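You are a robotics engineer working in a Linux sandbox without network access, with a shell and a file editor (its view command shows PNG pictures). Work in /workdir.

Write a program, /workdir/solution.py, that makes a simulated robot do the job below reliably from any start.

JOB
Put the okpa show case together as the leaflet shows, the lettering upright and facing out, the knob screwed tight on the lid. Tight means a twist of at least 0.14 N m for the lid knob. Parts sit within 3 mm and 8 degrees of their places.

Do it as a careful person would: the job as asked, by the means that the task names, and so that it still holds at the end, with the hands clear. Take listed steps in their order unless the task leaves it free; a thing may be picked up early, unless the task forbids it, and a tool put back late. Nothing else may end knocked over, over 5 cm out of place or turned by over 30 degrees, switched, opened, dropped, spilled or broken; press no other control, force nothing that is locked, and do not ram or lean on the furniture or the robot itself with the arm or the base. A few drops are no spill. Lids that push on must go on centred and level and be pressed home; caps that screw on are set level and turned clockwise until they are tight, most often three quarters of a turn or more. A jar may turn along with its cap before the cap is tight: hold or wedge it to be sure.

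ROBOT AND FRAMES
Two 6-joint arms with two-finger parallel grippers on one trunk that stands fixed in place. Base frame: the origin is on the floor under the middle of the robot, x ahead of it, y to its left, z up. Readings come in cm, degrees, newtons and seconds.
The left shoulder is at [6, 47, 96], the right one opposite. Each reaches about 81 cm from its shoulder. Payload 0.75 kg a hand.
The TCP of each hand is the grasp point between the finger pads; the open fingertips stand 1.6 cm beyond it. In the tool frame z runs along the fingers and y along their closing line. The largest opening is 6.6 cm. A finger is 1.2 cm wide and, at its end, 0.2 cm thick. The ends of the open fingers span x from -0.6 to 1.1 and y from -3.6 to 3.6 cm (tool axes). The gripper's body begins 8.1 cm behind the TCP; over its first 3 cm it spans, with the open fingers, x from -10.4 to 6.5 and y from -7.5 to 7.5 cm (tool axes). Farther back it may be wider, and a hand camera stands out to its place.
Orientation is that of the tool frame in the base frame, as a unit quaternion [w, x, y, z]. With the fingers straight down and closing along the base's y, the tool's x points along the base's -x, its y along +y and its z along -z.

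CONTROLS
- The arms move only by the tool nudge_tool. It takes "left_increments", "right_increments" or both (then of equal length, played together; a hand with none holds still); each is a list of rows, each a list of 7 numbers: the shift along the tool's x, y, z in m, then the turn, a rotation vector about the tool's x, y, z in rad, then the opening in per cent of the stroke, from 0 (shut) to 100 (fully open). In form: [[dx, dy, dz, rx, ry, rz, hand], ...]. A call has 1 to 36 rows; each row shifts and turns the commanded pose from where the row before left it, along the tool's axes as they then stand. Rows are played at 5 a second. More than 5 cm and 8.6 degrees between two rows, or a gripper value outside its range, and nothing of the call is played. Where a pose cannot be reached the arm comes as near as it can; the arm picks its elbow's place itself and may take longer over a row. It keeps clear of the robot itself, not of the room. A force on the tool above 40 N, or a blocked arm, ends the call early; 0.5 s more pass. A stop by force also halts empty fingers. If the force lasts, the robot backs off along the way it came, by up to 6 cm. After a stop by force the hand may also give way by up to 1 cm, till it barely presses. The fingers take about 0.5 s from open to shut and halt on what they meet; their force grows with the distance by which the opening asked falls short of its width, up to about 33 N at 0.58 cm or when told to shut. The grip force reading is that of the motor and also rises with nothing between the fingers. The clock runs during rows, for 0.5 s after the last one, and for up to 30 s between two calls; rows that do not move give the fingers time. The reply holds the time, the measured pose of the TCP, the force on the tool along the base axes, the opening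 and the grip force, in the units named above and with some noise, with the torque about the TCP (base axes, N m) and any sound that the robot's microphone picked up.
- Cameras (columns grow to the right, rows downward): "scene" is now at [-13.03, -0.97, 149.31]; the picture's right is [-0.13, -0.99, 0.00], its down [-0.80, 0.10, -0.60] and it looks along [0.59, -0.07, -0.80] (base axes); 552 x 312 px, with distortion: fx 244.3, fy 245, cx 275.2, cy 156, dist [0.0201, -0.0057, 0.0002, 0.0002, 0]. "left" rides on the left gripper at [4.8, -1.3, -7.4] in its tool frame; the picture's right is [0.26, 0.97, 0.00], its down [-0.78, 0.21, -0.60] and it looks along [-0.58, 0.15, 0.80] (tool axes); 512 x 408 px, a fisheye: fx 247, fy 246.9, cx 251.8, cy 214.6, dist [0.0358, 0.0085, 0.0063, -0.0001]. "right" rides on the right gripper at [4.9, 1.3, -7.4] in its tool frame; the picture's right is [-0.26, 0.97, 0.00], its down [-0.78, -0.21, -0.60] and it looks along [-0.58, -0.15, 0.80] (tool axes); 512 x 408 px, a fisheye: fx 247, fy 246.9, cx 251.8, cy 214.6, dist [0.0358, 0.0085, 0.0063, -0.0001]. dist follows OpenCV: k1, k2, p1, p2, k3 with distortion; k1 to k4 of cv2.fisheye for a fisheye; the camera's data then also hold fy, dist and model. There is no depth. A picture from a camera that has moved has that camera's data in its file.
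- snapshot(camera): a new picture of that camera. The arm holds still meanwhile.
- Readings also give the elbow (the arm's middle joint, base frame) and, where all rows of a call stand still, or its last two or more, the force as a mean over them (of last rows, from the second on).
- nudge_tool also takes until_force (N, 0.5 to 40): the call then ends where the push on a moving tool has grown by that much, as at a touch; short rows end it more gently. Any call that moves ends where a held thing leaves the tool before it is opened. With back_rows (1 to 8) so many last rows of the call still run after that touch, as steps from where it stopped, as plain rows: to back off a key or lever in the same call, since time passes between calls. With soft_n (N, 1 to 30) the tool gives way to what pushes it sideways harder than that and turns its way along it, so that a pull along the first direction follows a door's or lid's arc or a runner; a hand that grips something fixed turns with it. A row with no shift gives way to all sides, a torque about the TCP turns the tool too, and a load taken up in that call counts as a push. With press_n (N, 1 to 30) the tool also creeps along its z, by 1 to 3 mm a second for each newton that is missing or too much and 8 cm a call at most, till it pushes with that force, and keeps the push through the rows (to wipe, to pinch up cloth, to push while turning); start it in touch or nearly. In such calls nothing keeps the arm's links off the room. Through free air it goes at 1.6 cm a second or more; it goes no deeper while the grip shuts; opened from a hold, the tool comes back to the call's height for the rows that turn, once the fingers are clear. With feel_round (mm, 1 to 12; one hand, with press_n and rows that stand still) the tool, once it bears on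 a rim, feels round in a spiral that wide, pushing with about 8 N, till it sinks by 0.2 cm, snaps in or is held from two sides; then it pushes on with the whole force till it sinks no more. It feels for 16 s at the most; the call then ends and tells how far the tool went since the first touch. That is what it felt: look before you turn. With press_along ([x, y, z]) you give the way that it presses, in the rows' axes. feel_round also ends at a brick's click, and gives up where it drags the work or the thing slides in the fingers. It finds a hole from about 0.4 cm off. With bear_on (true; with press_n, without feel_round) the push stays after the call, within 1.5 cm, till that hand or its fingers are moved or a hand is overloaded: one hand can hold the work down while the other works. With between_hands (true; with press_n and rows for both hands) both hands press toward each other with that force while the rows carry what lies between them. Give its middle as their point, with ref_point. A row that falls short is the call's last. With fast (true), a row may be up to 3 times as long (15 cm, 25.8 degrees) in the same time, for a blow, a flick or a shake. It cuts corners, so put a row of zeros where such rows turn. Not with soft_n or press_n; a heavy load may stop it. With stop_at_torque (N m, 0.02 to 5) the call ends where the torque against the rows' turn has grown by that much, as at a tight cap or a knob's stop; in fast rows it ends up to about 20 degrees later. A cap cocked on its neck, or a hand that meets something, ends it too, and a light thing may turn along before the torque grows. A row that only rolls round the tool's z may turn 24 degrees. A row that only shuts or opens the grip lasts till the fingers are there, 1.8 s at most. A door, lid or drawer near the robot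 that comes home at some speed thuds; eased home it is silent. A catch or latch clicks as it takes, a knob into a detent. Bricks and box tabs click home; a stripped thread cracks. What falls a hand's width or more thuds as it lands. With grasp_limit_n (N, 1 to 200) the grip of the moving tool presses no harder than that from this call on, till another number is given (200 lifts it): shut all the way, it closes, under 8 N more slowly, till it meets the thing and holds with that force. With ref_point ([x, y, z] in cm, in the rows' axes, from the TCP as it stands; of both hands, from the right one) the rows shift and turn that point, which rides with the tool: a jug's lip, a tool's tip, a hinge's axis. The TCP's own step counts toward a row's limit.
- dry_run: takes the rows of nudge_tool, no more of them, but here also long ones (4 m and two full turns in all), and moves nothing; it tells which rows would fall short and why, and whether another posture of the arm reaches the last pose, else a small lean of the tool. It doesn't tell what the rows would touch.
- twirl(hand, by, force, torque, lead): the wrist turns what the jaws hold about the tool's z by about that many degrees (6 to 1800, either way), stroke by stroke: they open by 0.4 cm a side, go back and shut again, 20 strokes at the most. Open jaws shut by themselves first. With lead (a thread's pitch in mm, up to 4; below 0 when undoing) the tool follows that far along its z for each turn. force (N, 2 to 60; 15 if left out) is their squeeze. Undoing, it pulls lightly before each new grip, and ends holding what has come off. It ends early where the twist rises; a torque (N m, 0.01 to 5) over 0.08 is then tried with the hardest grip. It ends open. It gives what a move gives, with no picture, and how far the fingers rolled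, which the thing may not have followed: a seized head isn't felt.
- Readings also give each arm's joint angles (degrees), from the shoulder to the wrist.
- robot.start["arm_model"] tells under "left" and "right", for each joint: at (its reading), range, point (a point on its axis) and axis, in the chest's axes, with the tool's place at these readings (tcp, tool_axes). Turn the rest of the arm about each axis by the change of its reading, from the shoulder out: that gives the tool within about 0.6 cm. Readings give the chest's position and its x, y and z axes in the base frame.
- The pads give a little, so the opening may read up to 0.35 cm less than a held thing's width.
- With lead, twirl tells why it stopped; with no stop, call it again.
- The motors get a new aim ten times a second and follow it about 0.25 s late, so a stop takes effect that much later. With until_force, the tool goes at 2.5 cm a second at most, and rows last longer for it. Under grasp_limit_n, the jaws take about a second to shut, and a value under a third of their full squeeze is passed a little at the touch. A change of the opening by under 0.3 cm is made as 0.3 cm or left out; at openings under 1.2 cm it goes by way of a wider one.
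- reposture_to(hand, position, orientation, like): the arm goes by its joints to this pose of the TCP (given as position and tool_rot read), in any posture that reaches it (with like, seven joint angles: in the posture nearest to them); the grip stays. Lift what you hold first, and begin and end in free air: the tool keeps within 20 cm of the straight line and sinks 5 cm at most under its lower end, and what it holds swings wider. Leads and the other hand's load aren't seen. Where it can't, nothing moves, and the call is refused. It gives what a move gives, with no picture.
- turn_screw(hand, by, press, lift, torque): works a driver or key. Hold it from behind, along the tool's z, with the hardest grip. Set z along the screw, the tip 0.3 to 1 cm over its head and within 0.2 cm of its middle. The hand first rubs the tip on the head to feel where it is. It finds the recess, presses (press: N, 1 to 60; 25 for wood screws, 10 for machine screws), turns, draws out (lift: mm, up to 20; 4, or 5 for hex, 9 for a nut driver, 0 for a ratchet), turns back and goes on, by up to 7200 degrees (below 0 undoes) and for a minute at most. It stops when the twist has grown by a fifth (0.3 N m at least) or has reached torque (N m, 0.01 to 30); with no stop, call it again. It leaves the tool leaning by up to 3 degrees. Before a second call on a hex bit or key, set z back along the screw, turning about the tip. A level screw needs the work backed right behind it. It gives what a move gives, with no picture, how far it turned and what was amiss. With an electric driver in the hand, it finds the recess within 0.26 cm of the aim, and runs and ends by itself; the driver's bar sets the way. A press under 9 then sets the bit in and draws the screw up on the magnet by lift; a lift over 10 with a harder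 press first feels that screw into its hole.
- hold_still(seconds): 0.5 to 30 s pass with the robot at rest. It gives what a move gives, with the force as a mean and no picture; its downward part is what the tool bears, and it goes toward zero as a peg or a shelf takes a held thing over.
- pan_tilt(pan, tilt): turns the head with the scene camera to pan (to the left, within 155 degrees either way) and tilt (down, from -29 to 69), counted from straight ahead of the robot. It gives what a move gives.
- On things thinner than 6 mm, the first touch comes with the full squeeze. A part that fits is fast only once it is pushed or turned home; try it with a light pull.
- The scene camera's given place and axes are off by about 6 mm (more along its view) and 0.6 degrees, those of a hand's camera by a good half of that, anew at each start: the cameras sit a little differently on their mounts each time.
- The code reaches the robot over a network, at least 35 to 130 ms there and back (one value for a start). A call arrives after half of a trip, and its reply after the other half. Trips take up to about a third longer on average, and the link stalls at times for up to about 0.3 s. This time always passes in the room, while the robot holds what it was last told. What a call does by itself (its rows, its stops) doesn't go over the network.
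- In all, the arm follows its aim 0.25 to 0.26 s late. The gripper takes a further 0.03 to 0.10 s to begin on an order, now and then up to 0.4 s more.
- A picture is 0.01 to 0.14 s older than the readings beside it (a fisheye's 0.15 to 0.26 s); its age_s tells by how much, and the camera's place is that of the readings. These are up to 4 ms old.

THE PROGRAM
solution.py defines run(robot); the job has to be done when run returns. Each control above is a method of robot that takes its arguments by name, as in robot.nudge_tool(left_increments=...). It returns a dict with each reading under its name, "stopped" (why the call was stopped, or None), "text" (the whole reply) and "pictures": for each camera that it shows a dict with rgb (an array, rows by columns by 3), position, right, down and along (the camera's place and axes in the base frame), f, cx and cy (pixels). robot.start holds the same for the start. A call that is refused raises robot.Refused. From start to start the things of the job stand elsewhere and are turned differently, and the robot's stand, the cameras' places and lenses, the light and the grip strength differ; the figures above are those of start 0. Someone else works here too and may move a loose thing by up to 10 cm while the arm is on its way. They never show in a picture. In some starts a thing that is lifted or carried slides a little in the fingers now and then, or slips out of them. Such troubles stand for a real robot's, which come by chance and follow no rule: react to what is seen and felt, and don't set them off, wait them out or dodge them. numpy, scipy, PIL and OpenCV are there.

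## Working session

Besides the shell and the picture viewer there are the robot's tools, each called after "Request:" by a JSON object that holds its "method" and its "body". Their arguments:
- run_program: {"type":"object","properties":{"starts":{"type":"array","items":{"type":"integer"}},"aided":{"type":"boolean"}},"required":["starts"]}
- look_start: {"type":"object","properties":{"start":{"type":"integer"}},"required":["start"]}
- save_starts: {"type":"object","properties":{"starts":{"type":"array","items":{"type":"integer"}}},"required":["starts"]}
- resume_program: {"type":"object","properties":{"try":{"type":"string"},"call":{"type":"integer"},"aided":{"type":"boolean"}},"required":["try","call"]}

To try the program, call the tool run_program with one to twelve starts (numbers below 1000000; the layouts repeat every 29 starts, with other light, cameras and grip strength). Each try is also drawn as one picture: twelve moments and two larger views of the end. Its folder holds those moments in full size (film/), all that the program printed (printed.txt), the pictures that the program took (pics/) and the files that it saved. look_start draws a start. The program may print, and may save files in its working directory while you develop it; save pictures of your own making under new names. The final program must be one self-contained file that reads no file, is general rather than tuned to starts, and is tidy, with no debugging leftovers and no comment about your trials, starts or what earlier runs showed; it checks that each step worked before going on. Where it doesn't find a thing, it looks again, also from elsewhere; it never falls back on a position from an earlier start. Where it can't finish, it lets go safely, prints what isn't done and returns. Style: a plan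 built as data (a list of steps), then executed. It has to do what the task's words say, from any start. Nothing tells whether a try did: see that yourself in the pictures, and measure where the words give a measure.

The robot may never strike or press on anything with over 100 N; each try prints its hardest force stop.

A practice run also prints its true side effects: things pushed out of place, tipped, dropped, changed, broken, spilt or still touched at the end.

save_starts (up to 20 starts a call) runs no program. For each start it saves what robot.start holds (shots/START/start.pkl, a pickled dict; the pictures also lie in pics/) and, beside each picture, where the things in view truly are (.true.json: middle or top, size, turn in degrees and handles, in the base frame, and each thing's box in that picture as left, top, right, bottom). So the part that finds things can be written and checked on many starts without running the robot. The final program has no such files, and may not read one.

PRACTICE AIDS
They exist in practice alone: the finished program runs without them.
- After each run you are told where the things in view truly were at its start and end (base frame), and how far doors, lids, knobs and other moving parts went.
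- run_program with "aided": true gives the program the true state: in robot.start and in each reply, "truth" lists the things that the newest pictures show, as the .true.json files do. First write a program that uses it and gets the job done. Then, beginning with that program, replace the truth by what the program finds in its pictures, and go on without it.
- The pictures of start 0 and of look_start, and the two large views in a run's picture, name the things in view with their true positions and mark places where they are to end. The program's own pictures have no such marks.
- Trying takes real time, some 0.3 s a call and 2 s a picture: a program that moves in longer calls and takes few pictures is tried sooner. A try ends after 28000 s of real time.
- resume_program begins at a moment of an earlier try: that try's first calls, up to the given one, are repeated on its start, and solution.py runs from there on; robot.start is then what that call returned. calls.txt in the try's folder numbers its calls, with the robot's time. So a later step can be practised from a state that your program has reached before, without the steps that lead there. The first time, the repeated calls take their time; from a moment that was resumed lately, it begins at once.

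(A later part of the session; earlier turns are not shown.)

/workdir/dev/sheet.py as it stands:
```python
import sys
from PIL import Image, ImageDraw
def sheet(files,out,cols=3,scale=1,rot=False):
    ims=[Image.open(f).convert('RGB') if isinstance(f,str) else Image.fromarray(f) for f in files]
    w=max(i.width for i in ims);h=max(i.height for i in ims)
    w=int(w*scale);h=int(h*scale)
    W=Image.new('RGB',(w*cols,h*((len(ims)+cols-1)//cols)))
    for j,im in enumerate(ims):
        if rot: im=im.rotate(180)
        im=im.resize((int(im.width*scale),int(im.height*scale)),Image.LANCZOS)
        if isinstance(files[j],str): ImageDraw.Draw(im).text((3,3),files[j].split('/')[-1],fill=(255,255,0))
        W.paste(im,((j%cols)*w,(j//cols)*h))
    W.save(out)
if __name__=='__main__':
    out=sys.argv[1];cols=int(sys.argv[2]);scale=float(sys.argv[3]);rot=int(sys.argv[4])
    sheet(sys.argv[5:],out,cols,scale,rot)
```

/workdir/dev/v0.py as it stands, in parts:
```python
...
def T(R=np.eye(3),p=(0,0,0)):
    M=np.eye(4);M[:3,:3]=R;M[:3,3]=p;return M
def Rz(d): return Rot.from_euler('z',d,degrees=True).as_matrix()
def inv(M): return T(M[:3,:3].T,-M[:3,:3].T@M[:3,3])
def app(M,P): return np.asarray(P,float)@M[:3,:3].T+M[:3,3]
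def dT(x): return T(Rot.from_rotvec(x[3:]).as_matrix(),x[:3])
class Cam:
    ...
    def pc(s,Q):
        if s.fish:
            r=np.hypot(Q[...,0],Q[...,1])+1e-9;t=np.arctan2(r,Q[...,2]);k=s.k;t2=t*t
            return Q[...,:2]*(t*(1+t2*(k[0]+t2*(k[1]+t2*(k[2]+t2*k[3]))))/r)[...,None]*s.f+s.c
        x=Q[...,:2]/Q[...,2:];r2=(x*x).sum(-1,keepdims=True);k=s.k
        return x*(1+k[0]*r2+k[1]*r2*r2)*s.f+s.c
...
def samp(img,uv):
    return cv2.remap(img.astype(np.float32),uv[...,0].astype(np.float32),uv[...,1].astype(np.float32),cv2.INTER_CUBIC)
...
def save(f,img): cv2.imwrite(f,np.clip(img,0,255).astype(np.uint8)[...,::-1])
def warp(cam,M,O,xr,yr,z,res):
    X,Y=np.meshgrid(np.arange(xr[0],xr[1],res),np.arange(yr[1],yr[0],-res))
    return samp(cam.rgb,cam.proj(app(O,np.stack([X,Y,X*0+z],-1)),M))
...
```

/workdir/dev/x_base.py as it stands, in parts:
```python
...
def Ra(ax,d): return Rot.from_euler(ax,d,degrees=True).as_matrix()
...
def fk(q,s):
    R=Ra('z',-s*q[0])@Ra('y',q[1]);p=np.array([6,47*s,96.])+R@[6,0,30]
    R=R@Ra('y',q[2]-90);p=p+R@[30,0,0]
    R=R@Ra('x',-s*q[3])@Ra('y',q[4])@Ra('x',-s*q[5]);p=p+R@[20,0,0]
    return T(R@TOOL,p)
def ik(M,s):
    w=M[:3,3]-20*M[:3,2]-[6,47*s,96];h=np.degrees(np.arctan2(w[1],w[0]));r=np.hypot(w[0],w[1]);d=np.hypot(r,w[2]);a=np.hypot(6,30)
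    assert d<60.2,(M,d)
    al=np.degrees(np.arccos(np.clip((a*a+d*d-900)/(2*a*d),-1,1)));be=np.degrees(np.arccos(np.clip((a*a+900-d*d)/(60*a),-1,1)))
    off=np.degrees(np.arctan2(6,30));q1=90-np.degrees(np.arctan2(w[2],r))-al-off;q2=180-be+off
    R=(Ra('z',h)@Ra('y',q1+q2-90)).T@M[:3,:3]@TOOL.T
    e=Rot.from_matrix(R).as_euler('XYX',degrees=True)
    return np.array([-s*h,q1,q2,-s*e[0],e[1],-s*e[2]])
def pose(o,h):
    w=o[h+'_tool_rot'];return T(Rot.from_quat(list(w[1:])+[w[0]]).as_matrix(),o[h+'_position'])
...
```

```bash
cd /workdir; cat > dev/v1.py <<'EOF'
from v0 import *
from scipy.ndimage import gaussian_filter1d, maximum_filter1d
def channels(rgb):
    r,g,b=np.moveaxis(rgb,-1,0);s=r+g+b+30
    return dict(blue=(b-r)/s*4,light=np.log(s)*2.5,wood=(r-b)/s*7,red=(r-g)/s*3)
def prism(poly,z0,z1,cue,skip=''):
    poly=np.array(poly,float);E=[];n=len(poly);up=np.array([0,0,1.])
    N=[np.array([d[1],-d[0],0])/np.hypot(*d) for d in np.roll(poly,-1,0)-poly]
    for i in range(n):
        a,b=poly[i],poly[(i+1)%n]
        if 't' not in skip:E.append(([*a,z1],[*b,z1],up,N[i],cue))
        if 'b' not in skip:E.append(([*a,z0],[*b,z0],-up,N[i],cue))
        if 'v' not in skip and np.cross(N[i-1],N[i])[2]>0:E.append(([*a,z0],[*a,z1],N[i-1],N[i],cue))
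    return E
def rc(a,b,x=0,y=0): return [(x+a,y+b),(x-a,y+b),(x-a,y-b),(x+a,y-b)]
def mark(poly,z,cue):
    return [(a,b,n1,None,cue) for a,b,n1,_,_ in prism(poly,z,z,cue,'bv')]
def samples(edges,C,cam,boxes=(),step=5):
    """C camera pose in body frame"""
    out=[];eye=C[:3,3];Ci=inv(C)
    for k,(a,b,n1,n2,cue) in enumerate(edges):
        a=np.array(a,float);b=np.array(b,float);v=eye-a;d=(b-a)/np.linalg.norm(b-a);v=v-d*(v@d);v/=np.linalg.norm(v)
        if n2 is None:
            if v@n1<.1: continue
            ins=np.cross(n1,d)
        else:
            f1,f2=v@n1,v@n2
            if max(f1,f2)<=0: continue
            ins=-(n1+n2)
            if min(f1,f2)>0: cue='any'
        t=np.linspace(0,1,60)[:,None];u=cam.pc(app(Ci,a+t*(b-a)));s=np.r_[0,np.cumsum(np.linalg.norm(np.diff(u,axis=0),axis=1))]
        if s[-1]<7: continue
        t=np.interp(np.linspace(3.5,s[-1]-3.5,int((s[-1]-7)/step)+1),s,t[:,0])[:,None]
        for p in a+t*(b-a): out.append((p,d,ins,cue,k))
    if not out: return None
    P,D,I,cue,K=[np.array(x) for x in zip(*out)]
    u=cam.pc(app(Ci,P));ok=(u>4).all(1)&(u[:,0]<cam.rgb.shape[1]-5)&(u[:,1]<cam.rgb.shape[0]-5)
    if cam.fish: ok&=np.linalg.norm(u-cam.c,axis=1)<272
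    for lo,hi in boxes:
        r=eye-P;t0=(np.array(lo)+.03-P)/r;t1=(np.array(hi)-.03-P)/r
        a=np.minimum(t0,t1).max(1);b=np.maximum(t0,t1).min(1);ok&=~((a<b)&(b>0)&(a<1))
    return P[ok],D[ok],I[ok],cue[ok],K[ok]
def profiles(cam,Q,Dq,Iq,cue,R):
    u=cam.pc(Q);t=cam.pc(Q+.01*Dq)-u;t/=np.linalg.norm(t,axis=1,keepdims=True);n=t[:,::-1]*[1,-1]
    n*=np.sign(((cam.pc(Q+.01*Iq)-u)*n).sum(1))[:,None]
    s=np.arange(-R-4,R+4.1,.5)
    img=cam.rgb.astype(np.float32)
    V=sum(samp(img,u[:,None]+n[:,None]*s[:,None]+t[:,None]*k) for k in(-2,-1,0,1,2))/5
    G=np.linalg.norm(gaussian_filter1d(V,1.4,axis=1,order=1),axis=2)*2
    ch=channels(np.maximum(V,0));gate=np.ones_like(G)
    for c in set(cue)-{'any'}:
        m=cue==c;x=ch[c.strip('-')][m]*(-1 if c[0]=='-' else 1);gate[m]=np.clip((np.roll(x,-5,1)-np.roll(x,5,1))*2-.2,0,1)
    dark=(V.max(2)<cam.dark)&(ch['blue']<.4)
    gate*=1-maximum_filter1d(dark.astype(float),11,axis=1)
    return u,n,s[8:-8],G[:,8:-8],gate[:,8:-8]
def jac(f,n,eps=1e-4):
    f0=f(np.zeros(n));return np.stack([(f(np.eye(n)[i]*eps)-f0)/eps for i in range(n)],-1)
def fit(cam,C,edges,boxes,sig,coarse=True,seed=0):
    """refine camera pose C (in body frame)"""
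    rs=np.random.RandomState(seed);cam.dark=getattr(cam,'dark',75)
    sig=np.array(sig,float);x=np.zeros(6)
    sched=[(30,1.),(14,.4),(7,.2)] if coarse else []
    for R,sc in sched+[(4,0),(3,0),(2.5,0),(2.5,0)]:
        Cx=C@dT(x);S=samples(edges,Cx,cam,boxes)
        if S is None or len(S[0])<10: return None
        P,D,I,cue,K=S;Ci=inv(Cx)
        u,n,s,G,gate=profiles(cam,app(Ci,P),D@Ci[:3,:3].T,I@Ci[:3,:3].T,cue,R)
        J=jac(lambda d:(cam.pc(app(inv(C@dT(x+d)),P))*n).sum(1),6)
        resp=G/(G+6)*gate*np.where(cue=='any',.4,1)[:,None]
        if sc:
            mu=np.zeros(6);cov=np.diag((sig*sc)**2)
            for it,blur in enumerate((R/5,R/7,R/10,R/14,R/20)):
                B=gaussian_filter1d(maximum_filter1d(resp,int(blur*2)+1,axis=1),blur*2,axis=1,mode='constant')
                X=rs.multivariate_normal(mu,cov,1500);X[0]=mu
                idx=np.clip(np.rint((X@J.T+R)*2).astype(int),0,len(s)-1)
                sc_=B[np.arange(len(P)),idx].sum(1)-.5*(((X+x)/sig)**2).sum(1)
                el=X[np.argsort(-sc_)[:60]];mu=el.mean(0);cov=np.cov(el.T)*1.5
            x=x+mu
        else:
            sco=resp*np.exp(-.5*(s/R*1.2)**2);pk=(G>=np.roll(G,1,1))&(G>=np.roll(G,-1,1));pk[:,[0,-1]]=False
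            i=np.clip((sco*pk).argmax(1),1,len(s)-2);a=np.arange(len(P));g0,g1,g2=G[a,i-1],G[a,i],G[a,i+1]
            r=s[i]+.25*(g0-g2)/np.minimum(g0-2*g1+g2,-1e-6);w=(resp*pk)[a,i]**2;w[w<.02]=0
            d=np.zeros(6)
            for _ in range(8):
                ww=w/(1+((r-J@d)/(R*.2))**2)**2/.3**2
                H=J.T@(J*ww[:,None])+np.diag(sig**-2.);d=np.linalg.solve(H,J.T@(ww*r)-x/sig**2)
            x=x+d
    e=r-J@d;good=(w>.05)&(np.abs(e)<1)
    return dict(C=C@dT(x),x=x,n=len(P),good=int(good.sum()),rms=float(np.sqrt(np.mean(e[good]**2))),P=P,K=K,uv=u+n*r[:,None],nrm=n,ok=good,w=w,e=e,H=H)
def show(cam,f,scale=2):
    img=cv2.resize(cam.rgb,None,fx=scale,fy=scale,interpolation=cv2.INTER_CUBIC)
    for u,g in zip((cam.pc(app(inv(f['C']),f['P']))+.5)*scale-.5,f['ok']):
        cv2.circle(img,(int(u[0]+.5),int(u[1]+.5)),1,(0,255,0) if g else (255,0,0),-1)
    return img
def plinth(d):
    top,wx,wy,wz,sx,sy,sw=d
    E=prism(rc(13,9.5),0,top,'blue')+mark(rc(wx,wy),top+wz,'-blue')
    for x,y in rc(sx,sy): E+=mark(rc(sw,sw,x,y),top,'-light')
    return E,[((-13,-9.5,0),(13,9.5,top))]
EOF
cat > dev/a3.py <<'EOF'
import sys,glob,time; sys.path.insert(0,'dev')
from v1 import *
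from sheet import sheet
log=[e for e in pickle.load(open('runs/006_start2/log.pkl','rb')) if 'cam' in e]
O=T(Rz(85),[37.9,4.2,74]);d0=np.array([2.6,10,6.5,.05,11.3,7.8,1.05])
E,B=plinth(d0);F=[];ims=[]
for i,e in enumerate(log):
    c=Cam(e['o']['pictures'][e['cam']]);t=time.time()
    f=fit(c,inv(O)@c.T,E,B,[.8,.8,.8,.05,.05,.05]);F.append((c,f,e))
    if f is None: print(i,None);continue
    print(i,e['tag'],e['cam'],f['n'],f['good'],round(f['rms'],2),f['x'][:3],np.degrees(f['x'][3:]),round(time.time()-t,2)) if i%3==0 else 0
    if i%5==4: ims.append(show(c,f,1))
pickle.dump(F,open('/tmp/F.pkl','wb'))
sheet(ims[3:],'pics/a.png',3,1)
EOF
python3 dev/a3.py
```

```text
0 step left 337 200 0.26 [-0.05 -0.07  0.79] [-1.44  2.8   3.08] 0.17
3 step left 334 204 0.28 [-0.35 -0.18  0.71] [-1.59  2.53  3.45] 0.15
6 step left 342 198 0.28 [-0.32 -0.19  0.77] [-1.65  2.61  3.41] 0.15
9 step left 339 195 0.26 [-0.29 -0.15  0.76] [-1.51  2.51  3.38] 0.16
12 step left 333 196 0.3 [-0.26 -0.17  0.78] [-1.74  2.71  3.61] 0.15
15 step left 335 197 0.28 [-0.32 -0.15  0.74] [-1.56  2.56  3.38] 0.13
18 step left 337 194 0.35 [-0.4  -0.33  0.73] [-1.94  2.61  3.53] 0.14
21 step left 338 201 0.26 [-0.31 -0.11  0.75] [-1.46  2.57  3.39] 0.15
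24 cal left 385 157 0.2 [0.48 0.67 0.4 ] [ 3.84 -0.19 -0.15] 0.18
27 cal left 370 141 0.26 [0.08 0.44 0.87] [4.06 0.32 0.93] 0.16
30 cal left 321 224 0.22 [ 0.09 -0.48  0.67] [-3.25 -1.83 -0.54] 0.14
33 cal left 364 212 0.29 [ 0.19 -0.44  0.39] [-3.14 -1.87 -0.68] 0.16
36 cal left 388 204 0.32 [-0.14  0.2   0.79] [-0.7   3.05  3.58] 0.16
39 cal left 323 189 0.2 [0.61 0.74 0.2 ] [3.26 1.48 2.34] 0.14
42 finger left 379 271 0.27 [-0.34 -0.27  0.73] [-2.6   2.16  2.92] 0.15
45 finger left 380 194 0.28 [-0.3  -0.11  0.85] [-1.95  2.02  2.84] 0.16
48 cal right 316 214 0.22 [ 1.09 -0.47 -0.69] [-2.63 -0.94  3.01] 0.13
51 cal right 349 197 0.17 [ 1.08 -0.63 -0.58] [-2.94 -1.35  2.74] 0.17
54 cal right 377 201 0.29 [ 0.99 -0.13 -0.44] [-1.82 -3.9   1.05] 0.16
57 cal right 363 228 0.17 [-0.35 -0.5  -1.1 ] [1.91 0.47 3.02] 0.16
60 cal right 337 145 0.35 [ 0.57 -1.16 -1.14] [-0.46  0.84  3.46] 0.15
63 cal right 316 208 0.23 [ 1.01 -0.59 -0.95] [-1.9  -0.26  3.69] 0.14
66 finger right 351 223 0.2 [ 0.84 -0.73 -1.09] [-1.15 -0.    3.64] 0.17
```

View /workdir/pics/a.png

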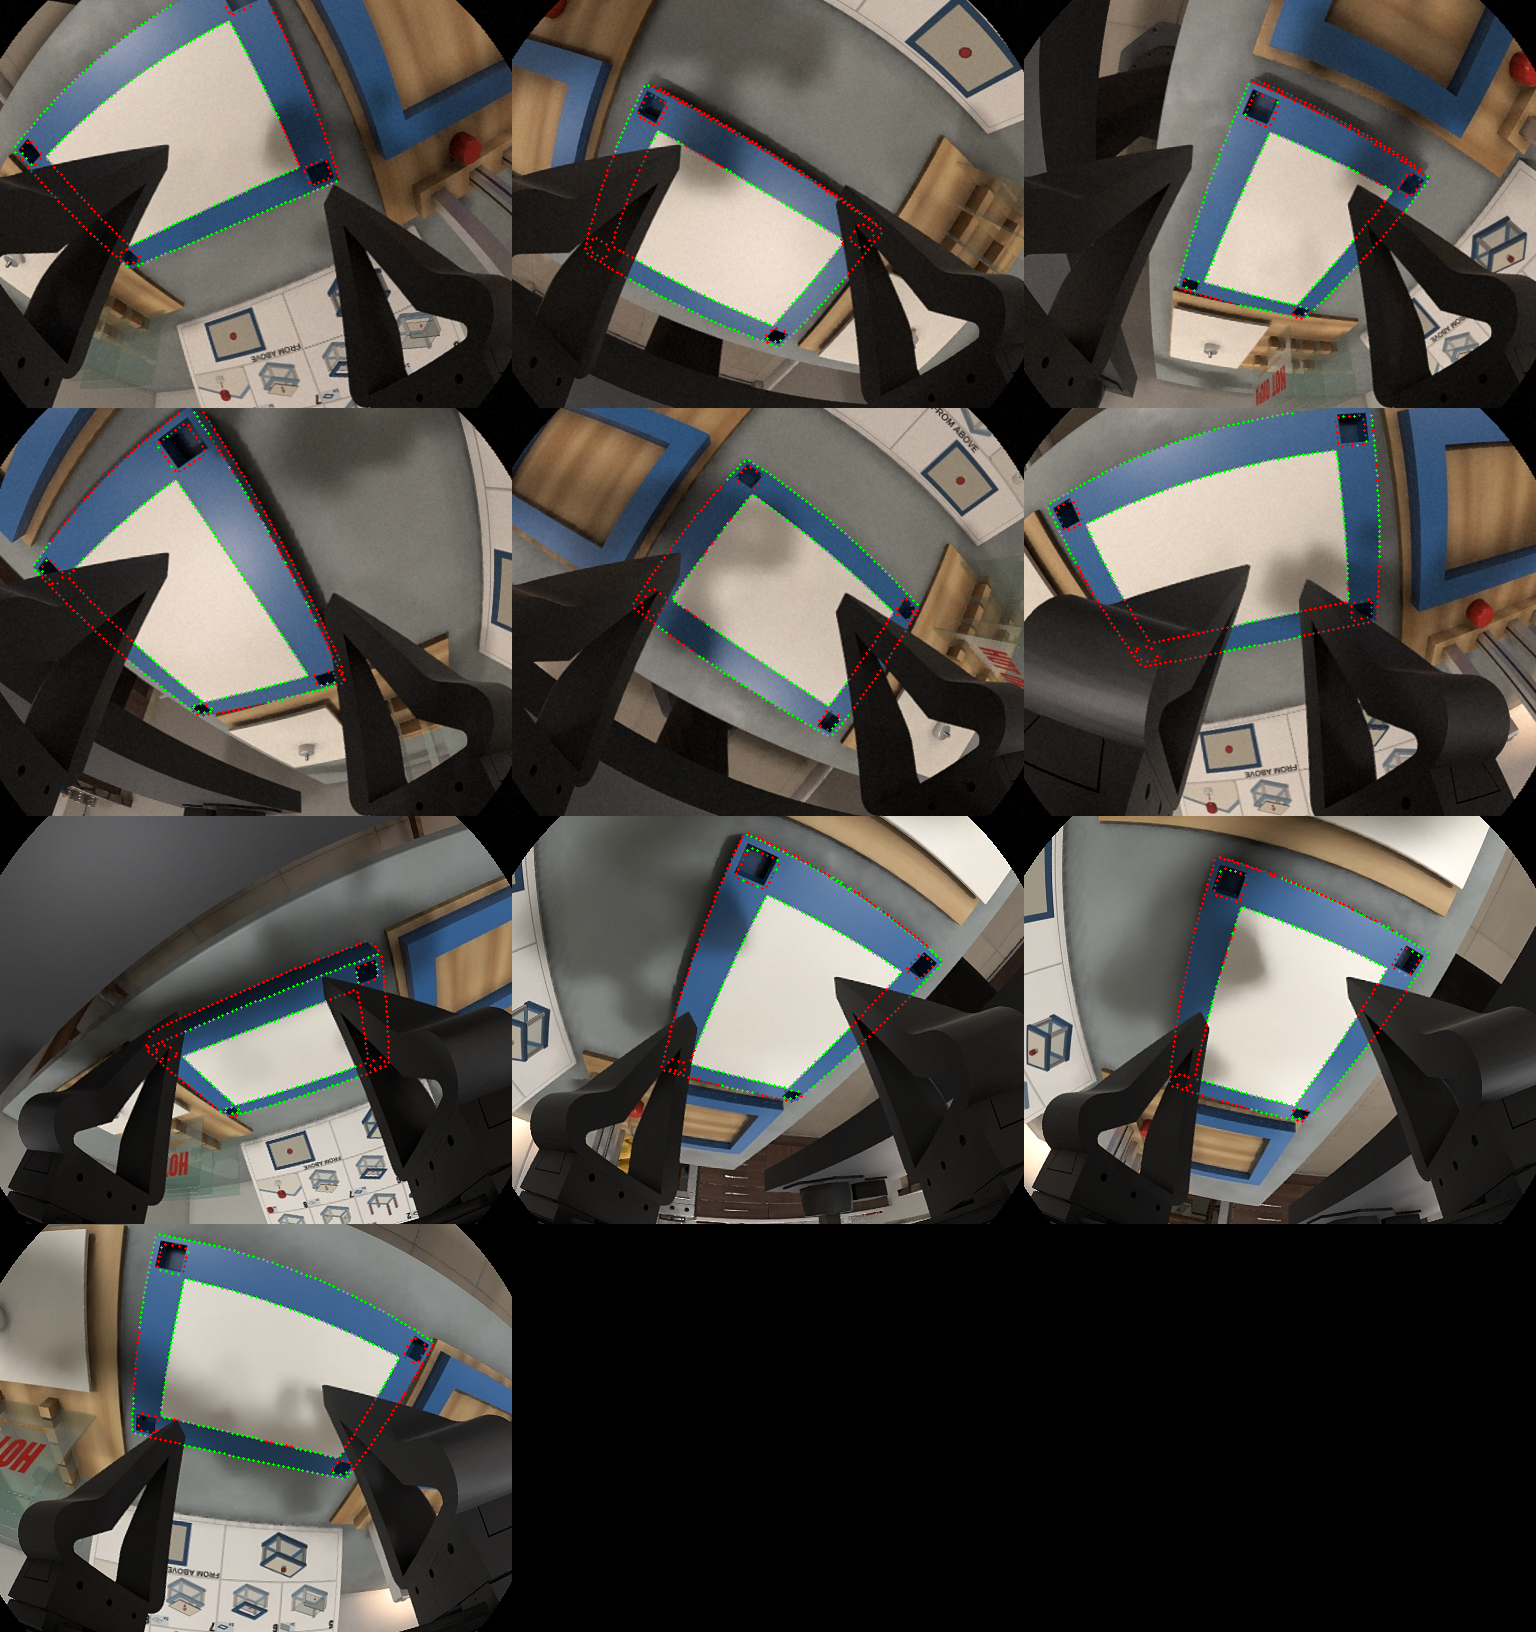

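```bash
cd /workdir; cat > dev/a4.py <<'EOF'
import sys,glob,time; sys.path.insert(0,'dev')
from v1 import *
F=pickle.load(open('/tmp/F.pkl','rb'))
d=np.array([2.6,10,6.5,.05,11.5,8,1.05])
def bundle(F,d,model,sig,free,iters=4):
  for it in range(iters):
    E,B=model(d);H=np.diag([1/.3**2 if i in free else 1e9 for i in range(len(d))]);g=np.zeros(len(d));out=[]
    dE=[model(d+np.eye(len(d))[i]*1e-3)[0] for i in range(len(d))]
    for c,f,e in F:
        c.dark=45
        f=fit(c,f['C'],E,B,sig,coarse=False);out.append((c,f,e))
        P,K,n=f['P'],f['K'],f['nrm'];pr=lambda P,x:(c.pc(app(inv(f['C']@dT(x)),P))*n).sum(1)
        Jc=jac(lambda x:pr(P,x),6)
        Jd=np.stack([(pr(P+np.array([(np.array(e2[k][0])+e2[k][1]-np.array(E[k][0])-E[k][1])/2 for k in K]),np.zeros(6))-pr(P,np.zeros(6)))/1e-3 for e2 in dE],1)
        w=f['w']/(1+(f['e']/.8)**2)**2/.09;Hc=Jc.T@(Jc*w[:,None])+np.eye(6);X=Jc.T@(Jd*w[:,None])
        H+=Jd.T@(Jd*w[:,None])-X.T@np.linalg.solve(Hc,X);g+=Jd.T@(w*f['e'])-X.T@np.linalg.solve(Hc,Jc.T@(w*f['e']))
    d=d+np.linalg.solve(H,g);F=out;print(np.round(d,3).tolist(),np.mean([f['rms'] for _,f,_ in F]),np.mean([f['good'] for _,f,_ in F]))
  return F,d
if __name__=='__main__':
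  F,d=bundle(F,d,plinth,[.8,.8,.8,.05,.05,.05],range(7))
  pickle.dump(F,open('/tmp/F.pkl','wb'))
  ims=[]
  for x,y in rc(11.5,8):
    W=[]
    for c,f,e in F[24:]:
        u=c.pc(app(inv(f['C']),[x,y,2.6]))
        if np.linalg.norm(f['C'][:3,3]-[x,y,2.6])<26 and (u>20).all() and (u<[490,390]).all(): W.append(warp(c,f['C'],np.eye(4),(x-2,x+2),(y-2,y+2),d[0],.0125))
    ims.append(np.median(W,0))
  save('pics/a.png',np.hstack(ims)*1.5)
EOF
python3 dev/a4.py
```

```text
[2.564, 10.011, 6.515, 0.079, 11.508, 8.009, 1.04] 0.21141977248208849 264.6764705882353
[2.56, 10.012, 6.517, 0.081, 11.51, 8.01, 1.038] 0.15123673630354725 264.36764705882354
[2.559, 10.012, 6.517, 0.081, 11.51, 8.01, 1.038] 0.1499213613298739 264.44117647058823
[2.559, 10.012, 6.517, 0.081, 11.51, 8.01, 1.038] 0.14988678157163923 264.4117647058824
```

View /workdir/pics/a.png

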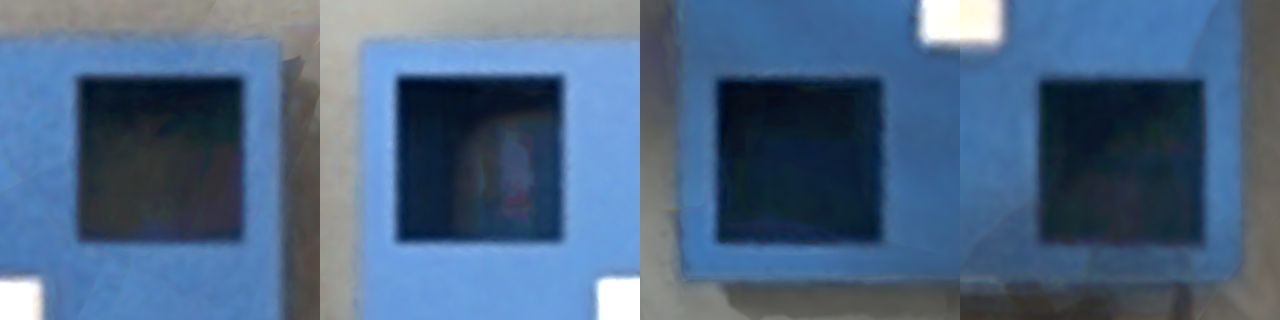

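```bash
cd /workdir; cat > dev/a5.py <<'EOF'
import sys,glob,time; sys.path.insert(0,'dev')
from v1 import *
F=pickle.load(open('/tmp/F.pkl','rb'))
def lg(M): return np.r_[M[:3,3],Rot.from_matrix(M[:3,:3]).as_rotvec()]
def grav(q,s):
    def pts(q):
        M=fk(q,s);w=M[:3,3]-20*M[:3,2];el=np.array([6,47*s,96])+Ra('z',-s*q[0])@Ra('y',q[1])@[6,0,30]
        return np.array([.4*el[2]+.7*(el[2]+w[2])/2+.8*(w[2]+9*M[2,2]),M[2,0]])
    J=jac(lambda d:pts(q+d),6)*57.3
    return -J[0]/100*9.8,J[1]
for h,s in(('left',1),('right',-1)):
    D=[(c,f,e) for c,f,e in F if e['cam']==h]
    Ms=[pose(e['read'],h) for _,_,e in D];Q=[ik(M,s) for M in Ms]
    mounts=np.array([lg(inv(M)@c.T) for M,(c,_,_) in zip(Ms,D)]);print(h,'mount',mounts.mean(0).round(4).tolist(),mounts.std(0))
    Mt=dT(mounts.mean(0));G=[grav(q,s) for q in Q]
    Qg=[ik(c.T@inv(Mt),s) for c,_,_ in D]
    def res(x,mode):
        O=T(Rz(85+x[2]),[37.9+x[0],4.2+x[1],74]);out=[]
        for (c,f,e),q,g in zip(D,Qg,G):
            dq=x[3:9].copy()
            if mode>0: dq+=x[15:21]*g[0]
            if mode>1: dq+=x[21:27]*np.tanh(g[0]/.05)
            if mode>2: dq+=x[27:33]*np.sin(np.radians(q))+x[33:39]*np.cos(np.radians(q))
            C=fk(q+dq,s)@Mt@dT(x[9:15]*[1,1,1,.01745,.01745,.01745])
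            r=lg(inv(C)@O@f['C']);out.append(np.r_[C[:3,:3]@r[:3]*10,np.degrees(C[:3,:3]@r[3:])])
        return np.array(out)
    for mode in range(4):
        sig=np.r_[.04,.04,.3,[3]*6,[.3]*3,[.4]*3,[1]*6,[1]*6,[1]*12]
        r=least_squares(lambda x:np.r_[(res(x,mode)/[.5,.5,.5,.15,.15,.15]).ravel(),x/sig],np.zeros(39));x=r.x;R=res(x,mode)
        print(mode,'rms',R[-22:].std(0),'dq',x[3:9],'mount',x[9:15]);print('     g',x[15:21],'bl',x[21:27],x[27:],x[:3])
        if mode==1 and h=='left': print(R[:24])
EOF
python3 dev/a5.py
```

```text
left mount [4.8115, -1.2348, -7.471, -0.5444, -0.4172, 1.2642] [0.06 0.04 0.02 0.   0.   0.  ]
0 rms [0.86 0.8  0.37 0.16 0.12 0.35] dq [ 1.59  0.12 -0.13 -4.25 -0.02  1.6 ] mount [ 0.07 -0.08  0.62 -0.1   0.24  0.13]
     g [0. 0. 0. 0. 0. 0.] bl [0. 0. 0. 0. 0. 0.] [0. 0. 0. 0. 0. 0. 0. 0. 0. 0. 0. 0.] [-0.08  0.12 -0.16]
1 rms [0.86 0.8  0.36 0.14 0.1  0.34] dq [ 1.6   0.15 -0.24 -4.26  0.06  1.59] mount [ 0.08 -0.12  0.65 -0.07  0.24  0.13]
     g [-0.   -0.01  0.02  0.57  0.75  0.  ] bl [0. 0. 0. 0. 0. 0.] [0. 0. 0. 0. 0. 0. 0. 0. 0. 0. 0. 0.] [-0.08  0.12 -0.18]
[[ 1.72  1.67  0.02  0.02  0.02  0.37]
 [-0.46 -0.22  0.06  0.03  0.01 -0.  ]
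 [-0.55 -0.22  0.14  0.   -0.06 -0.04]
 [-0.71 -0.23  0.14 -0.02 -0.05 -0.04]
 [-0.42  0.13  1.55 -0.06 -0.02  0.02]
 [-0.46 -0.04 -0.12  0.05 -0.    0.01]
 [-0.16 -0.14 -0.3  -0.   -0.04 -0.  ]
 [-0.48  0.21 -0.52  0.19  0.08  0.01]
 [ 0.53 -1.03  1.55 -0.22 -0.21  0.01]
 [-0.47  0.04 -0.29 -0.03 -0.05 -0.01]
 [-0.35  0.08 -0.15  0.02 -0.04  0.  ]
 [-0.58 -0.27 -0.32 -0.   -0.04 -0.01]
 [ 0.35  0.06  0.02  0.11 -0.3  -0.09]
 [-0.43  0.05  0.16 -0.01 -0.04  0.01]
 [-0.41 -0.23 -0.02 -0.01 -0.01  0.01]
 [-0.37 -0.1  -0.07  0.   -0.02  0.01]
 [ 0.24 -0.41 -0.3  -0.25 -0.22 -0.02]
 [-0.48 -0.41  0.05  0.02 -0.03  0.01]
 [-0.54 -0.23 -0.05 -0.05 -0.05 -0.01]
 [-0.68 -0.01  0.12 -0.03 -0.05 -0.  ]
 [-0.35  0.09  0.1   0.01 -0.03 -0.05]
 [-0.25 -0.2   0.03  0.02 -0.02  0.01]
 [-0.47 -0.02 -0.01  0.03 -0.01  0.01]
 [-0.16 -0.21  0.03  0.02  0.01  0.01]]
2 rms [0.88 0.78 0.35 0.14 0.09 0.34] dq [ 1.6   0.12 -0.24 -4.23  0.09  1.58] mount [ 0.08 -0.12  0.66 -0.07  0.25  0.13]
     g [ 0.   -0.01  0.03 -0.26  0.27  0.  ] bl [ 0.    0.01 -0.03  0.16  0.1  -0.  ] [0. 0. 0. 0. 0. 0. 0. 0. 0. 0. 0. 0.] [-0.09  0.12 -0.19]
3 rms [0.79 0.63 0.34 0.13 0.1  0.3 ] dq [ 2.17  1.32 -0.2  -4.   -0.28  1.59] mount [ 0.1   0.02  0.34 -0.07  0.24  0.13]
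     g [-0.   -0.05 -0.06 -0.77 -0.26  0.  ] bl [-0.    0.15 -0.02  0.18  0.13  0.  ] [-0.99 -0.57  0.09 -0.11 -0.04 -0.39  0.25 -0.32  0.37 -0.25  0.1   0.06] [-0.05  0.07 -0.12]
right mount [4.8085, 1.2862, -7.3573, -0.4492, -0.5829, 1.7582] [0.03 0.05 0.02 0.   0.   0.  ]
0 rms [0.88 1.07 0.7  0.13 0.13 0.38] dq [ 0.43 -0.93  0.82  0.83 -2.57  2.2 ] mount [ 0.03 -0.62 -0.47 -0.2  -0.1  -0.03]
     g [0. 0. 0. 0. 0. 0.] bl [0. 0. 0. 0. 0. 0.] [0. 0. 0. 0. 0. 0. 0. 0. 0. 0. 0. 0.] [0.26 0.4  0.89]
1 rms [0.83 1.15 0.5  0.14 0.1  0.38] dq [ 0.42 -1.83 -0.3   0.85 -2.54  2.17] mount [ 0.03 -0.73 -0.34 -0.12 -0.11 -0.04]
     g [0.   0.07 0.42 1.47 0.33 0.  ] bl [0. 0. 0. 0. 0. 0.] [0. 0. 0. 0. 0. 0. 0. 0. 0. 0. 0. 0.] [0.23 0.33 0.91]
2 rms [0.82 1.14 0.5  0.14 0.1  0.38] dq [ 0.42 -1.66 -0.23  0.85 -2.53  2.17] mount [ 0.02 -0.73 -0.34 -0.12 -0.11 -0.04]
     g [ 0.    0.08  0.4   1.53 -0.39  0.  ] bl [ 0.   -0.18 -0.03 -0.01  0.1   0.  ] [0. 0. 0. 0. 0. 0. 0. 0. 0. 0. 0. 0.] [0.23 0.33 0.92]
3 rms [0.76 0.96 0.6  0.16 0.11 0.27] dq [-0.92 -0.8   2.06  0.81 -1.51  1.87] mount [ 0.03 -0.7  -0.4  -0.12 -0.06 -0.01]
     g [-0.   -0.23  0.05  0.23 -0.62  0.  ] bl [-0.   -0.09  0.23  0.03  0.16  0.  ] [ 1.28  0.54 -1.2  -0.58 -1.67 -0.46  0.48  0.82  1.09 -0.01  0.51  0.38] [0.13 0.18 0.96]
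```

```bash
cd /workdir; cat > dev/a6.py <<'EOF'
import sys; sys.path.insert(0,'dev')
from v1 import *
from sheet import sheet
F=pickle.load(open('/tmp/F.pkl','rb'))
ims=[]
for c,f,e in F:
    if e['tag']=='finger' and e['cam']=='left' and e['read']['left_opening'] in (6.61,2.21,0.0):
        im=(255*(c.rgb/255.)**.5).astype(np.uint8);ims.append(im[110:])
for c,f,e in F:
    if e['tag']=='finger' and e['cam']=='right' and e['read']['right_opening'] in (0.0,):
        im=(255*(c.rgb/255.)**.5).astype(np.uint8);ims.append(im[110:])
sheet(ims,'pics/a.png',2,1.5)
import json
for i in range(6):
    s=pickle.load(open(f'shots/{i}/start.pkl','rb'))
    for h in('left','right'):
        p=s['pictures'][h];c=Cam(p);M=inv(pose(s,h))@c.T
        print(i,h,p['f'],p['fy'],p['cx'],p['cy'],p['dist'],M[:3,3],np.degrees(Rot.from_matrix(M[:3,:3]).as_rotvec()))
EOF
python3 dev/a6.py
```

```text
0 left 247.0 246.9 251.8 214.6 [ 0.04  0.01  0.01 -0.  ] [ 4.95 -1.38 -7.46] [-31.15 -23.9   72.39]
0 right 247.0 246.9 251.8 214.6 [ 0.04  0.01  0.01 -0.  ] [ 4.86  1.23 -7.37] [-25.69 -33.46 100.79]
1 left 247.0 246.9 251.8 214.6 [ 0.04  0.01  0.01 -0.  ] [ 4.71 -1.33 -7.5 ] [-31.13 -24.03  72.34]
1 right 247.0 246.9 251.8 214.6 [ 0.04  0.01  0.01 -0.  ] [ 4.83  1.4  -7.33] [-25.62 -33.51 100.82]
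2 left 247.0 246.9 251.8 214.6 [ 0.04  0.01  0.01 -0.  ] [ 4.76 -1.32 -7.47] [-31.19 -23.88  72.52]
2 right 247.0 246.9 251.8 214.6 [ 0.04  0.01  0.01 -0.  ] [ 4.83  1.34 -7.37] [-25.76 -33.31 100.83]
3 left 247.0 246.9 251.8 214.6 [ 0.04  0.01  0.01 -0.  ] [ 4.94 -1.42 -7.48] [-31.2  -23.94  72.43]
3 right 247.0 246.9 251.8 214.6 [ 0.04  0.01  0.01 -0.  ] [ 4.82  1.23 -7.35] [-25.66 -33.27 100.82]
4 left 247.0 246.9 251.8 214.6 [ 0.04  0.01  0.01 -0.  ] [ 4.97 -1.35 -7.5 ] [-31.06 -24.04  72.47]
4 right 247.0 246.9 251.8 214.6 [ 0.04  0.01  0.01 -0.  ] [ 4.86  1.21 -7.32] [-25.63 -33.47 100.81]
5 left 247.0 246.9 251.8 214.6 [ 0.04  0.01  0.01 -0.  ] [ 4.72 -1.31 -7.47] [-31.21 -24.05  72.31]
5 right 247.0 246.9 251.8 214.6 [ 0.04  0.01  0.01 -0.  ] [ 4.86  1.37 -7.36] [-25.81 -33.5  100.64]
```

View /workdir/pics/a.png

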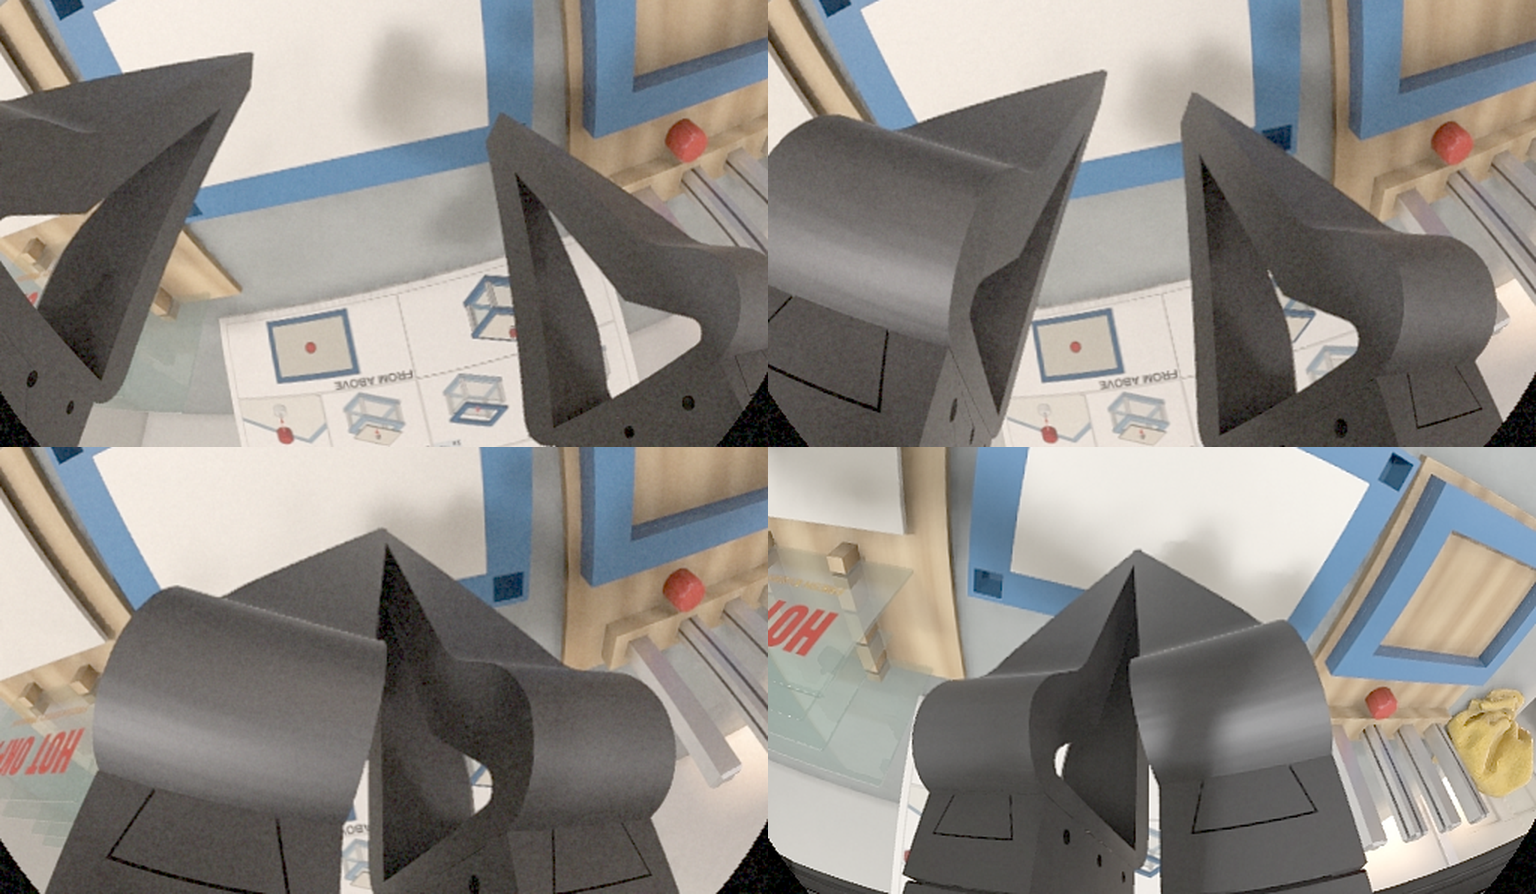

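```bash
cd /workdir; cat > dev/a7.py <<'EOF'
import sys; sys.path.insert(0,'dev')
from v1 import *
F=pickle.load(open('/tmp/F.pkl','rb'))
Mt=dT(np.array([4.8115, -1.2348, -7.471, -0.5444, -0.4172, 1.2642]))@dT(np.array([.07,-.08,.62,-.1/57.3,.24/57.3,.13/57.3]))
c=[c for c,f,e in F if e['tag']=='finger' and e['cam']=='left'][0]
def hit(uv,y):
    r=Mt[:3,:3]@c.ray(uv);return Mt[:3,3]+r*(y-Mt[1,3])/r[1]
for uv,y in[((168,145.3),-3.305),((166.7,167.3),-3.305),((71,377),-3.305),((334.7,185.3),3.305),((324.7,205.3),3.305),((350,383),3.305),((380,262),3.305)]: print(uv,hit(uv,y))
def tri(obs):
    A=np.zeros((3,3));b=np.zeros(3)
    for uv,sg,g in obs:
        r=Mt[:3,:3]@c.ray(uv);o=Mt[:3,3].copy();r[1]*=sg;o[1]=o[1]*sg-g/2
        N=np.eye(3)-np.outer(r,r);A+=N;b+=N@o
    return np.linalg.solve(A,b)
px=lambda x,y:(x%768/1.5,y%447/1.5+110)
print('tip near',tri([(px(252,53),-1,6.61),(px(502,113),1,6.61),(px(1104,70),-1,2.21),(px(1194,93),1,2.21),(px(383,529),1,0)]))
print('tip far',tri([(px(250,86),-1,6.61),(px(487,143),1,6.61),(px(1182,120),1,2.21)]))
print('hump inner',tri([(px(680,245),1,6.61),(px(1340,232),1,2.21),(px(1020,172),-1,2.21),(px(460,660),1,0),(px(383,640),-1,0)]))
print('hump outer',tri([(px(1455,240),1,2.21),(px(830,114),-1,2.21),(px(625,672),1,0),(px(178,586),-1,0)]))
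# finger tips over all starts
tips=[]
for i in range(29):
    s=pickle.load(open(f'shots/{i}/start.pkl','rb'))
    tips.append([s['pictures'][h]['rgb'].astype(float).mean(2)<60 for h in('left','right')])
m=np.mean(tips,0)*255
save('pics/a.png',np.repeat(np.hstack(m)[...,None],3,2))
EOF
python3 dev/a7.py
```

```text
(168, 145.3) [ 0.65 -3.3   1.78]
(166.7, 167.3) [-0.38 -3.3   1.92]
(71, 377) [-0.8  -3.3  -6.05]
(334.7, 185.3) [0.88 3.31 1.23]
(324.7, 205.3) [-0.11  3.31  1.23]
(350, 383) [-1.51  3.31 -5.29]
(380, 262) [ 1.07  3.31 -3.01]
tip near [0.87 0.01 1.27]
tip far [ 0.13 -0.15  0.97]
hump inner [ 2.38  0.45 -4.51]
hump outer [ 2.69  2.23 -4.69]
```

View /workdir/pics/a.png

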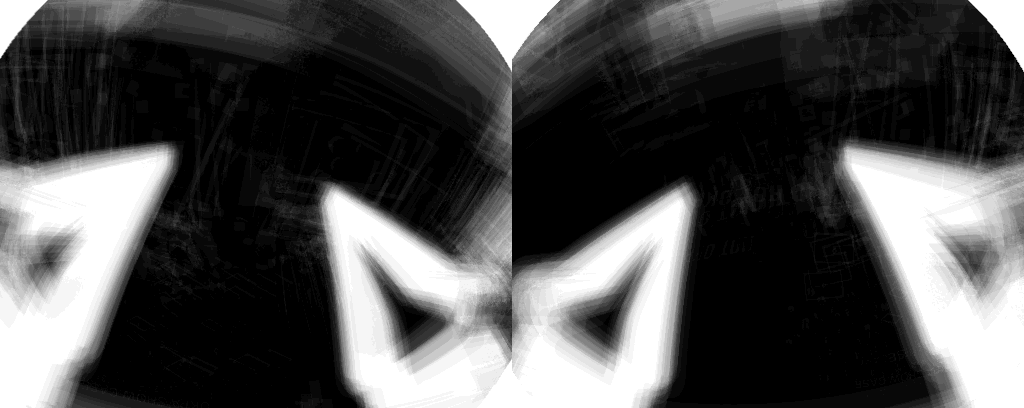

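```bash
cd /workdir; cat > dev/a8.py <<'EOF'
import sys; sys.path.insert(0,'dev')
from v1 import *
from sheet import sheet
F=pickle.load(open('/tmp/F.pkl','rb'))
def loft(A,B,cue):
    A=np.array(A,float);B=np.array(B,float);c=(A.mean(0)+B.mean(0))/2;n=len(A);N=[]
    for i in range(n):
        j=(i+1)%n;v=np.cross(B[j]-A[i],B[i]-A[j]);v/=np.linalg.norm(v);N.append(v*np.sign(v@(A[i]+A[j]+B[i]+B[j]-4*c)))
    tip=np.array([0,0,1.]);E=[]
    for i in range(n): E+=[(A[i],A[i]+(B[i]-A[i])*.75,N[i-1],N[i],cue),(A[i],A[(i+1)%n],tip,N[i],cue)]
    return E
def finger(d,g):
    xa,xb,za,zb,t,xc,xd,xe,ye,y0,y1=d;E=[]
    for s in(1,-1):
        f=lambda P:[(x,s*(y+g/2),z) for x,y,z in P]
        E+=loft(f([(xa,y0,za),(xb,y0,zb),(xb,t,zb),(xa,t,za)]),f([(xc,y1,-4.5),(xd,y1,-4.5),(xd,ye,-4.5),(xe,ye,-4.5)]),'-light')
    return E
import v1
_s=v1.samples
def sil(*a,**k):
    S=_s(*a,**k);m=S[3]!='any';return [x[m] for x in S]
v1.samples=sil
D=[]
for c,f,e in F:
    h=e['cam']
    if e['tag']=='finger' and e['read'][h+'_opening']>1:
        m={'left':[.07,-.08,.62,-.1,.24,.13],'right':[.03,-.62,-.47,-.2,-.1,-.03]}[h]
        D.append([c,inv(pose(e['read'],h))@c.T@dT(np.array(m)*[1,1,1,.01745,.01745,.01745]),e['read'][h+'_opening'],np.array([.15,.15,.15,.003,.003,.003]),h])
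for i in range(29):
    s=pickle.load(open(f'shots/{i}/start.pkl','rb'))
    for h in('left','right'):
        c=Cam(s['pictures'][h]);D.append([c,inv(pose(s,h))@c.T,s[h+'_opening'],np.array([.25,.25,.4,.005,.005,.005]),h])
d=np.array([.8,-.3,1.5,1.5,.15,1.3,-1.1,1.3,1.3,0,0])
for it in range(9):
    H=np.eye(len(d))/.5**2;g=np.zeros(len(d));X=[];ims=[]
    for k,(c,C0,op,sig,h) in enumerate(D):
        c.dark=0;E=finger(d,op);f=fit(c,C0,E,[],sig if it else sig*2);X.append(np.r_[f['x'][:3],np.degrees(f['x'][3:]),f['rms'],f['good']/f['n']])
        P,K,n=f['P'],f['K'],f['nrm'];pr=lambda P,x:(c.pc(app(inv(f['C']@dT(x)),P))*n).sum(1)
        t=np.array([np.linalg.norm(p-E[j][0])/np.linalg.norm(E[j][1]-E[j][0]) for p,j in zip(P,K)])
        Pd=lambda dd:(lambda E:np.array([E[j][0]*(1-u)+E[j][1]*u for j,u in zip(K,t)]))(finger(d+dd,op))
        Jd=jac(lambda dd:pr(Pd(dd),np.zeros(6)),len(d));Jc=jac(lambda x:pr(P,x),6)
        w=f['w']/(1+(f['e']/(2 if it<4 else .8))**2)**2/.25*(3 if k<6 else 1);Hc=Jc.T@(Jc*w[:,None])+np.diag(sig**-2.);Xc=Jc.T@(Jd*w[:,None])
        H+=Jd.T@(Jd*w[:,None])-Xc.T@np.linalg.solve(Hc,Xc);g+=Jd.T@(w*f['e'])-Xc.T@np.linalg.solve(Hc,Jc.T@(w*f['e'])-f['x']/sig**2)
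        if k in(0,2,5,8,9,12): ims.append(show(c,f,1)[120:])
    d=d+np.linalg.solve(H,g);X=np.array(X);print(d,X[:,6:].mean(0))
print(np.round(d,3).tolist());print(X[:6]);print(X[6::2].mean(0),X[6::2].std(0));print(X[7::2].mean(0),X[7::2].std(0));print(X[10:12])
sheet(ims,'pics/a.png',3,1)
EOF
python3 dev/a8.py
```

```text
[ 1.06  0.15  1.11  1.12  0.13  1.31 -1.71  1.28  1.5  -0.17  0.3 ] [0.25 0.58]
[ 1.07  0.13  1.14  1.14  0.16  1.31 -1.86  1.23  1.58 -0.16  0.38] [0.21 0.61]
[ 1.03  0.08  1.21  1.22  0.21  1.31 -1.97  1.29  1.53 -0.13  0.43] [0.17 0.61]
[ 0.97  0.02  1.3   1.31  0.27  1.31 -2.06  1.35  1.44 -0.1   0.47] [0.17 0.62]
[ 0.95  0.    1.34  1.35  0.29  1.31 -2.1   1.38  1.4  -0.09  0.49] [0.17 0.63]
[ 0.93 -0.02  1.37  1.38  0.31  1.31 -2.13  1.4   1.38 -0.08  0.51] [0.17 0.63]
[ 0.92 -0.03  1.38  1.39  0.32  1.31 -2.15  1.43  1.34 -0.07  0.51] [0.17 0.64]
[ 0.89 -0.07  1.44  1.45  0.34  1.31 -2.21  1.46  1.28 -0.05  0.54] [0.17 0.64]
[ 0.86 -0.1   1.5   1.51  0.36  1.31 -2.26  1.49  1.23 -0.04  0.56] [0.17 0.64]
[0.859, -0.1, 1.498, 1.509, 0.361, 1.312, -2.262, 1.49, 1.234, -0.04, 0.56]
[[-0.   -0.11 -0.07  0.02  0.03 -0.04  0.09  0.6 ]
 [ 0.01 -0.13  0.05  0.17 -0.03 -0.07  0.16  0.64]
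 [ 0.   -0.14  0.21  0.14 -0.05 -0.09  0.2   0.64]
 [-0.03  0.17 -0.34  0.06 -0.   -0.    0.17  0.66]
 [-0.04  0.14 -0.24  0.12 -0.01 -0.03  0.24  0.69]
 [-0.05  0.07 -0.05  0.01 -0.08 -0.23  0.2   0.52]]
[ 0.05 -0.04  0.15 -0.06  0.19  0.13  0.18  0.64] [0.2  0.21 0.34 0.14 0.17 0.21 0.04 0.03]
[-0.03  0.05  0.   -0.05  0.04  0.02  0.17  0.65] [0.25 0.24 0.32 0.13 0.15 0.17 0.04 0.03]
[[ 0.13 -0.19  0.53 -0.07  0.22  0.01  0.21  0.67]
 [-0.02 -0.39 -0.8   0.08 -0.14 -0.11  0.09  0.62]]
```

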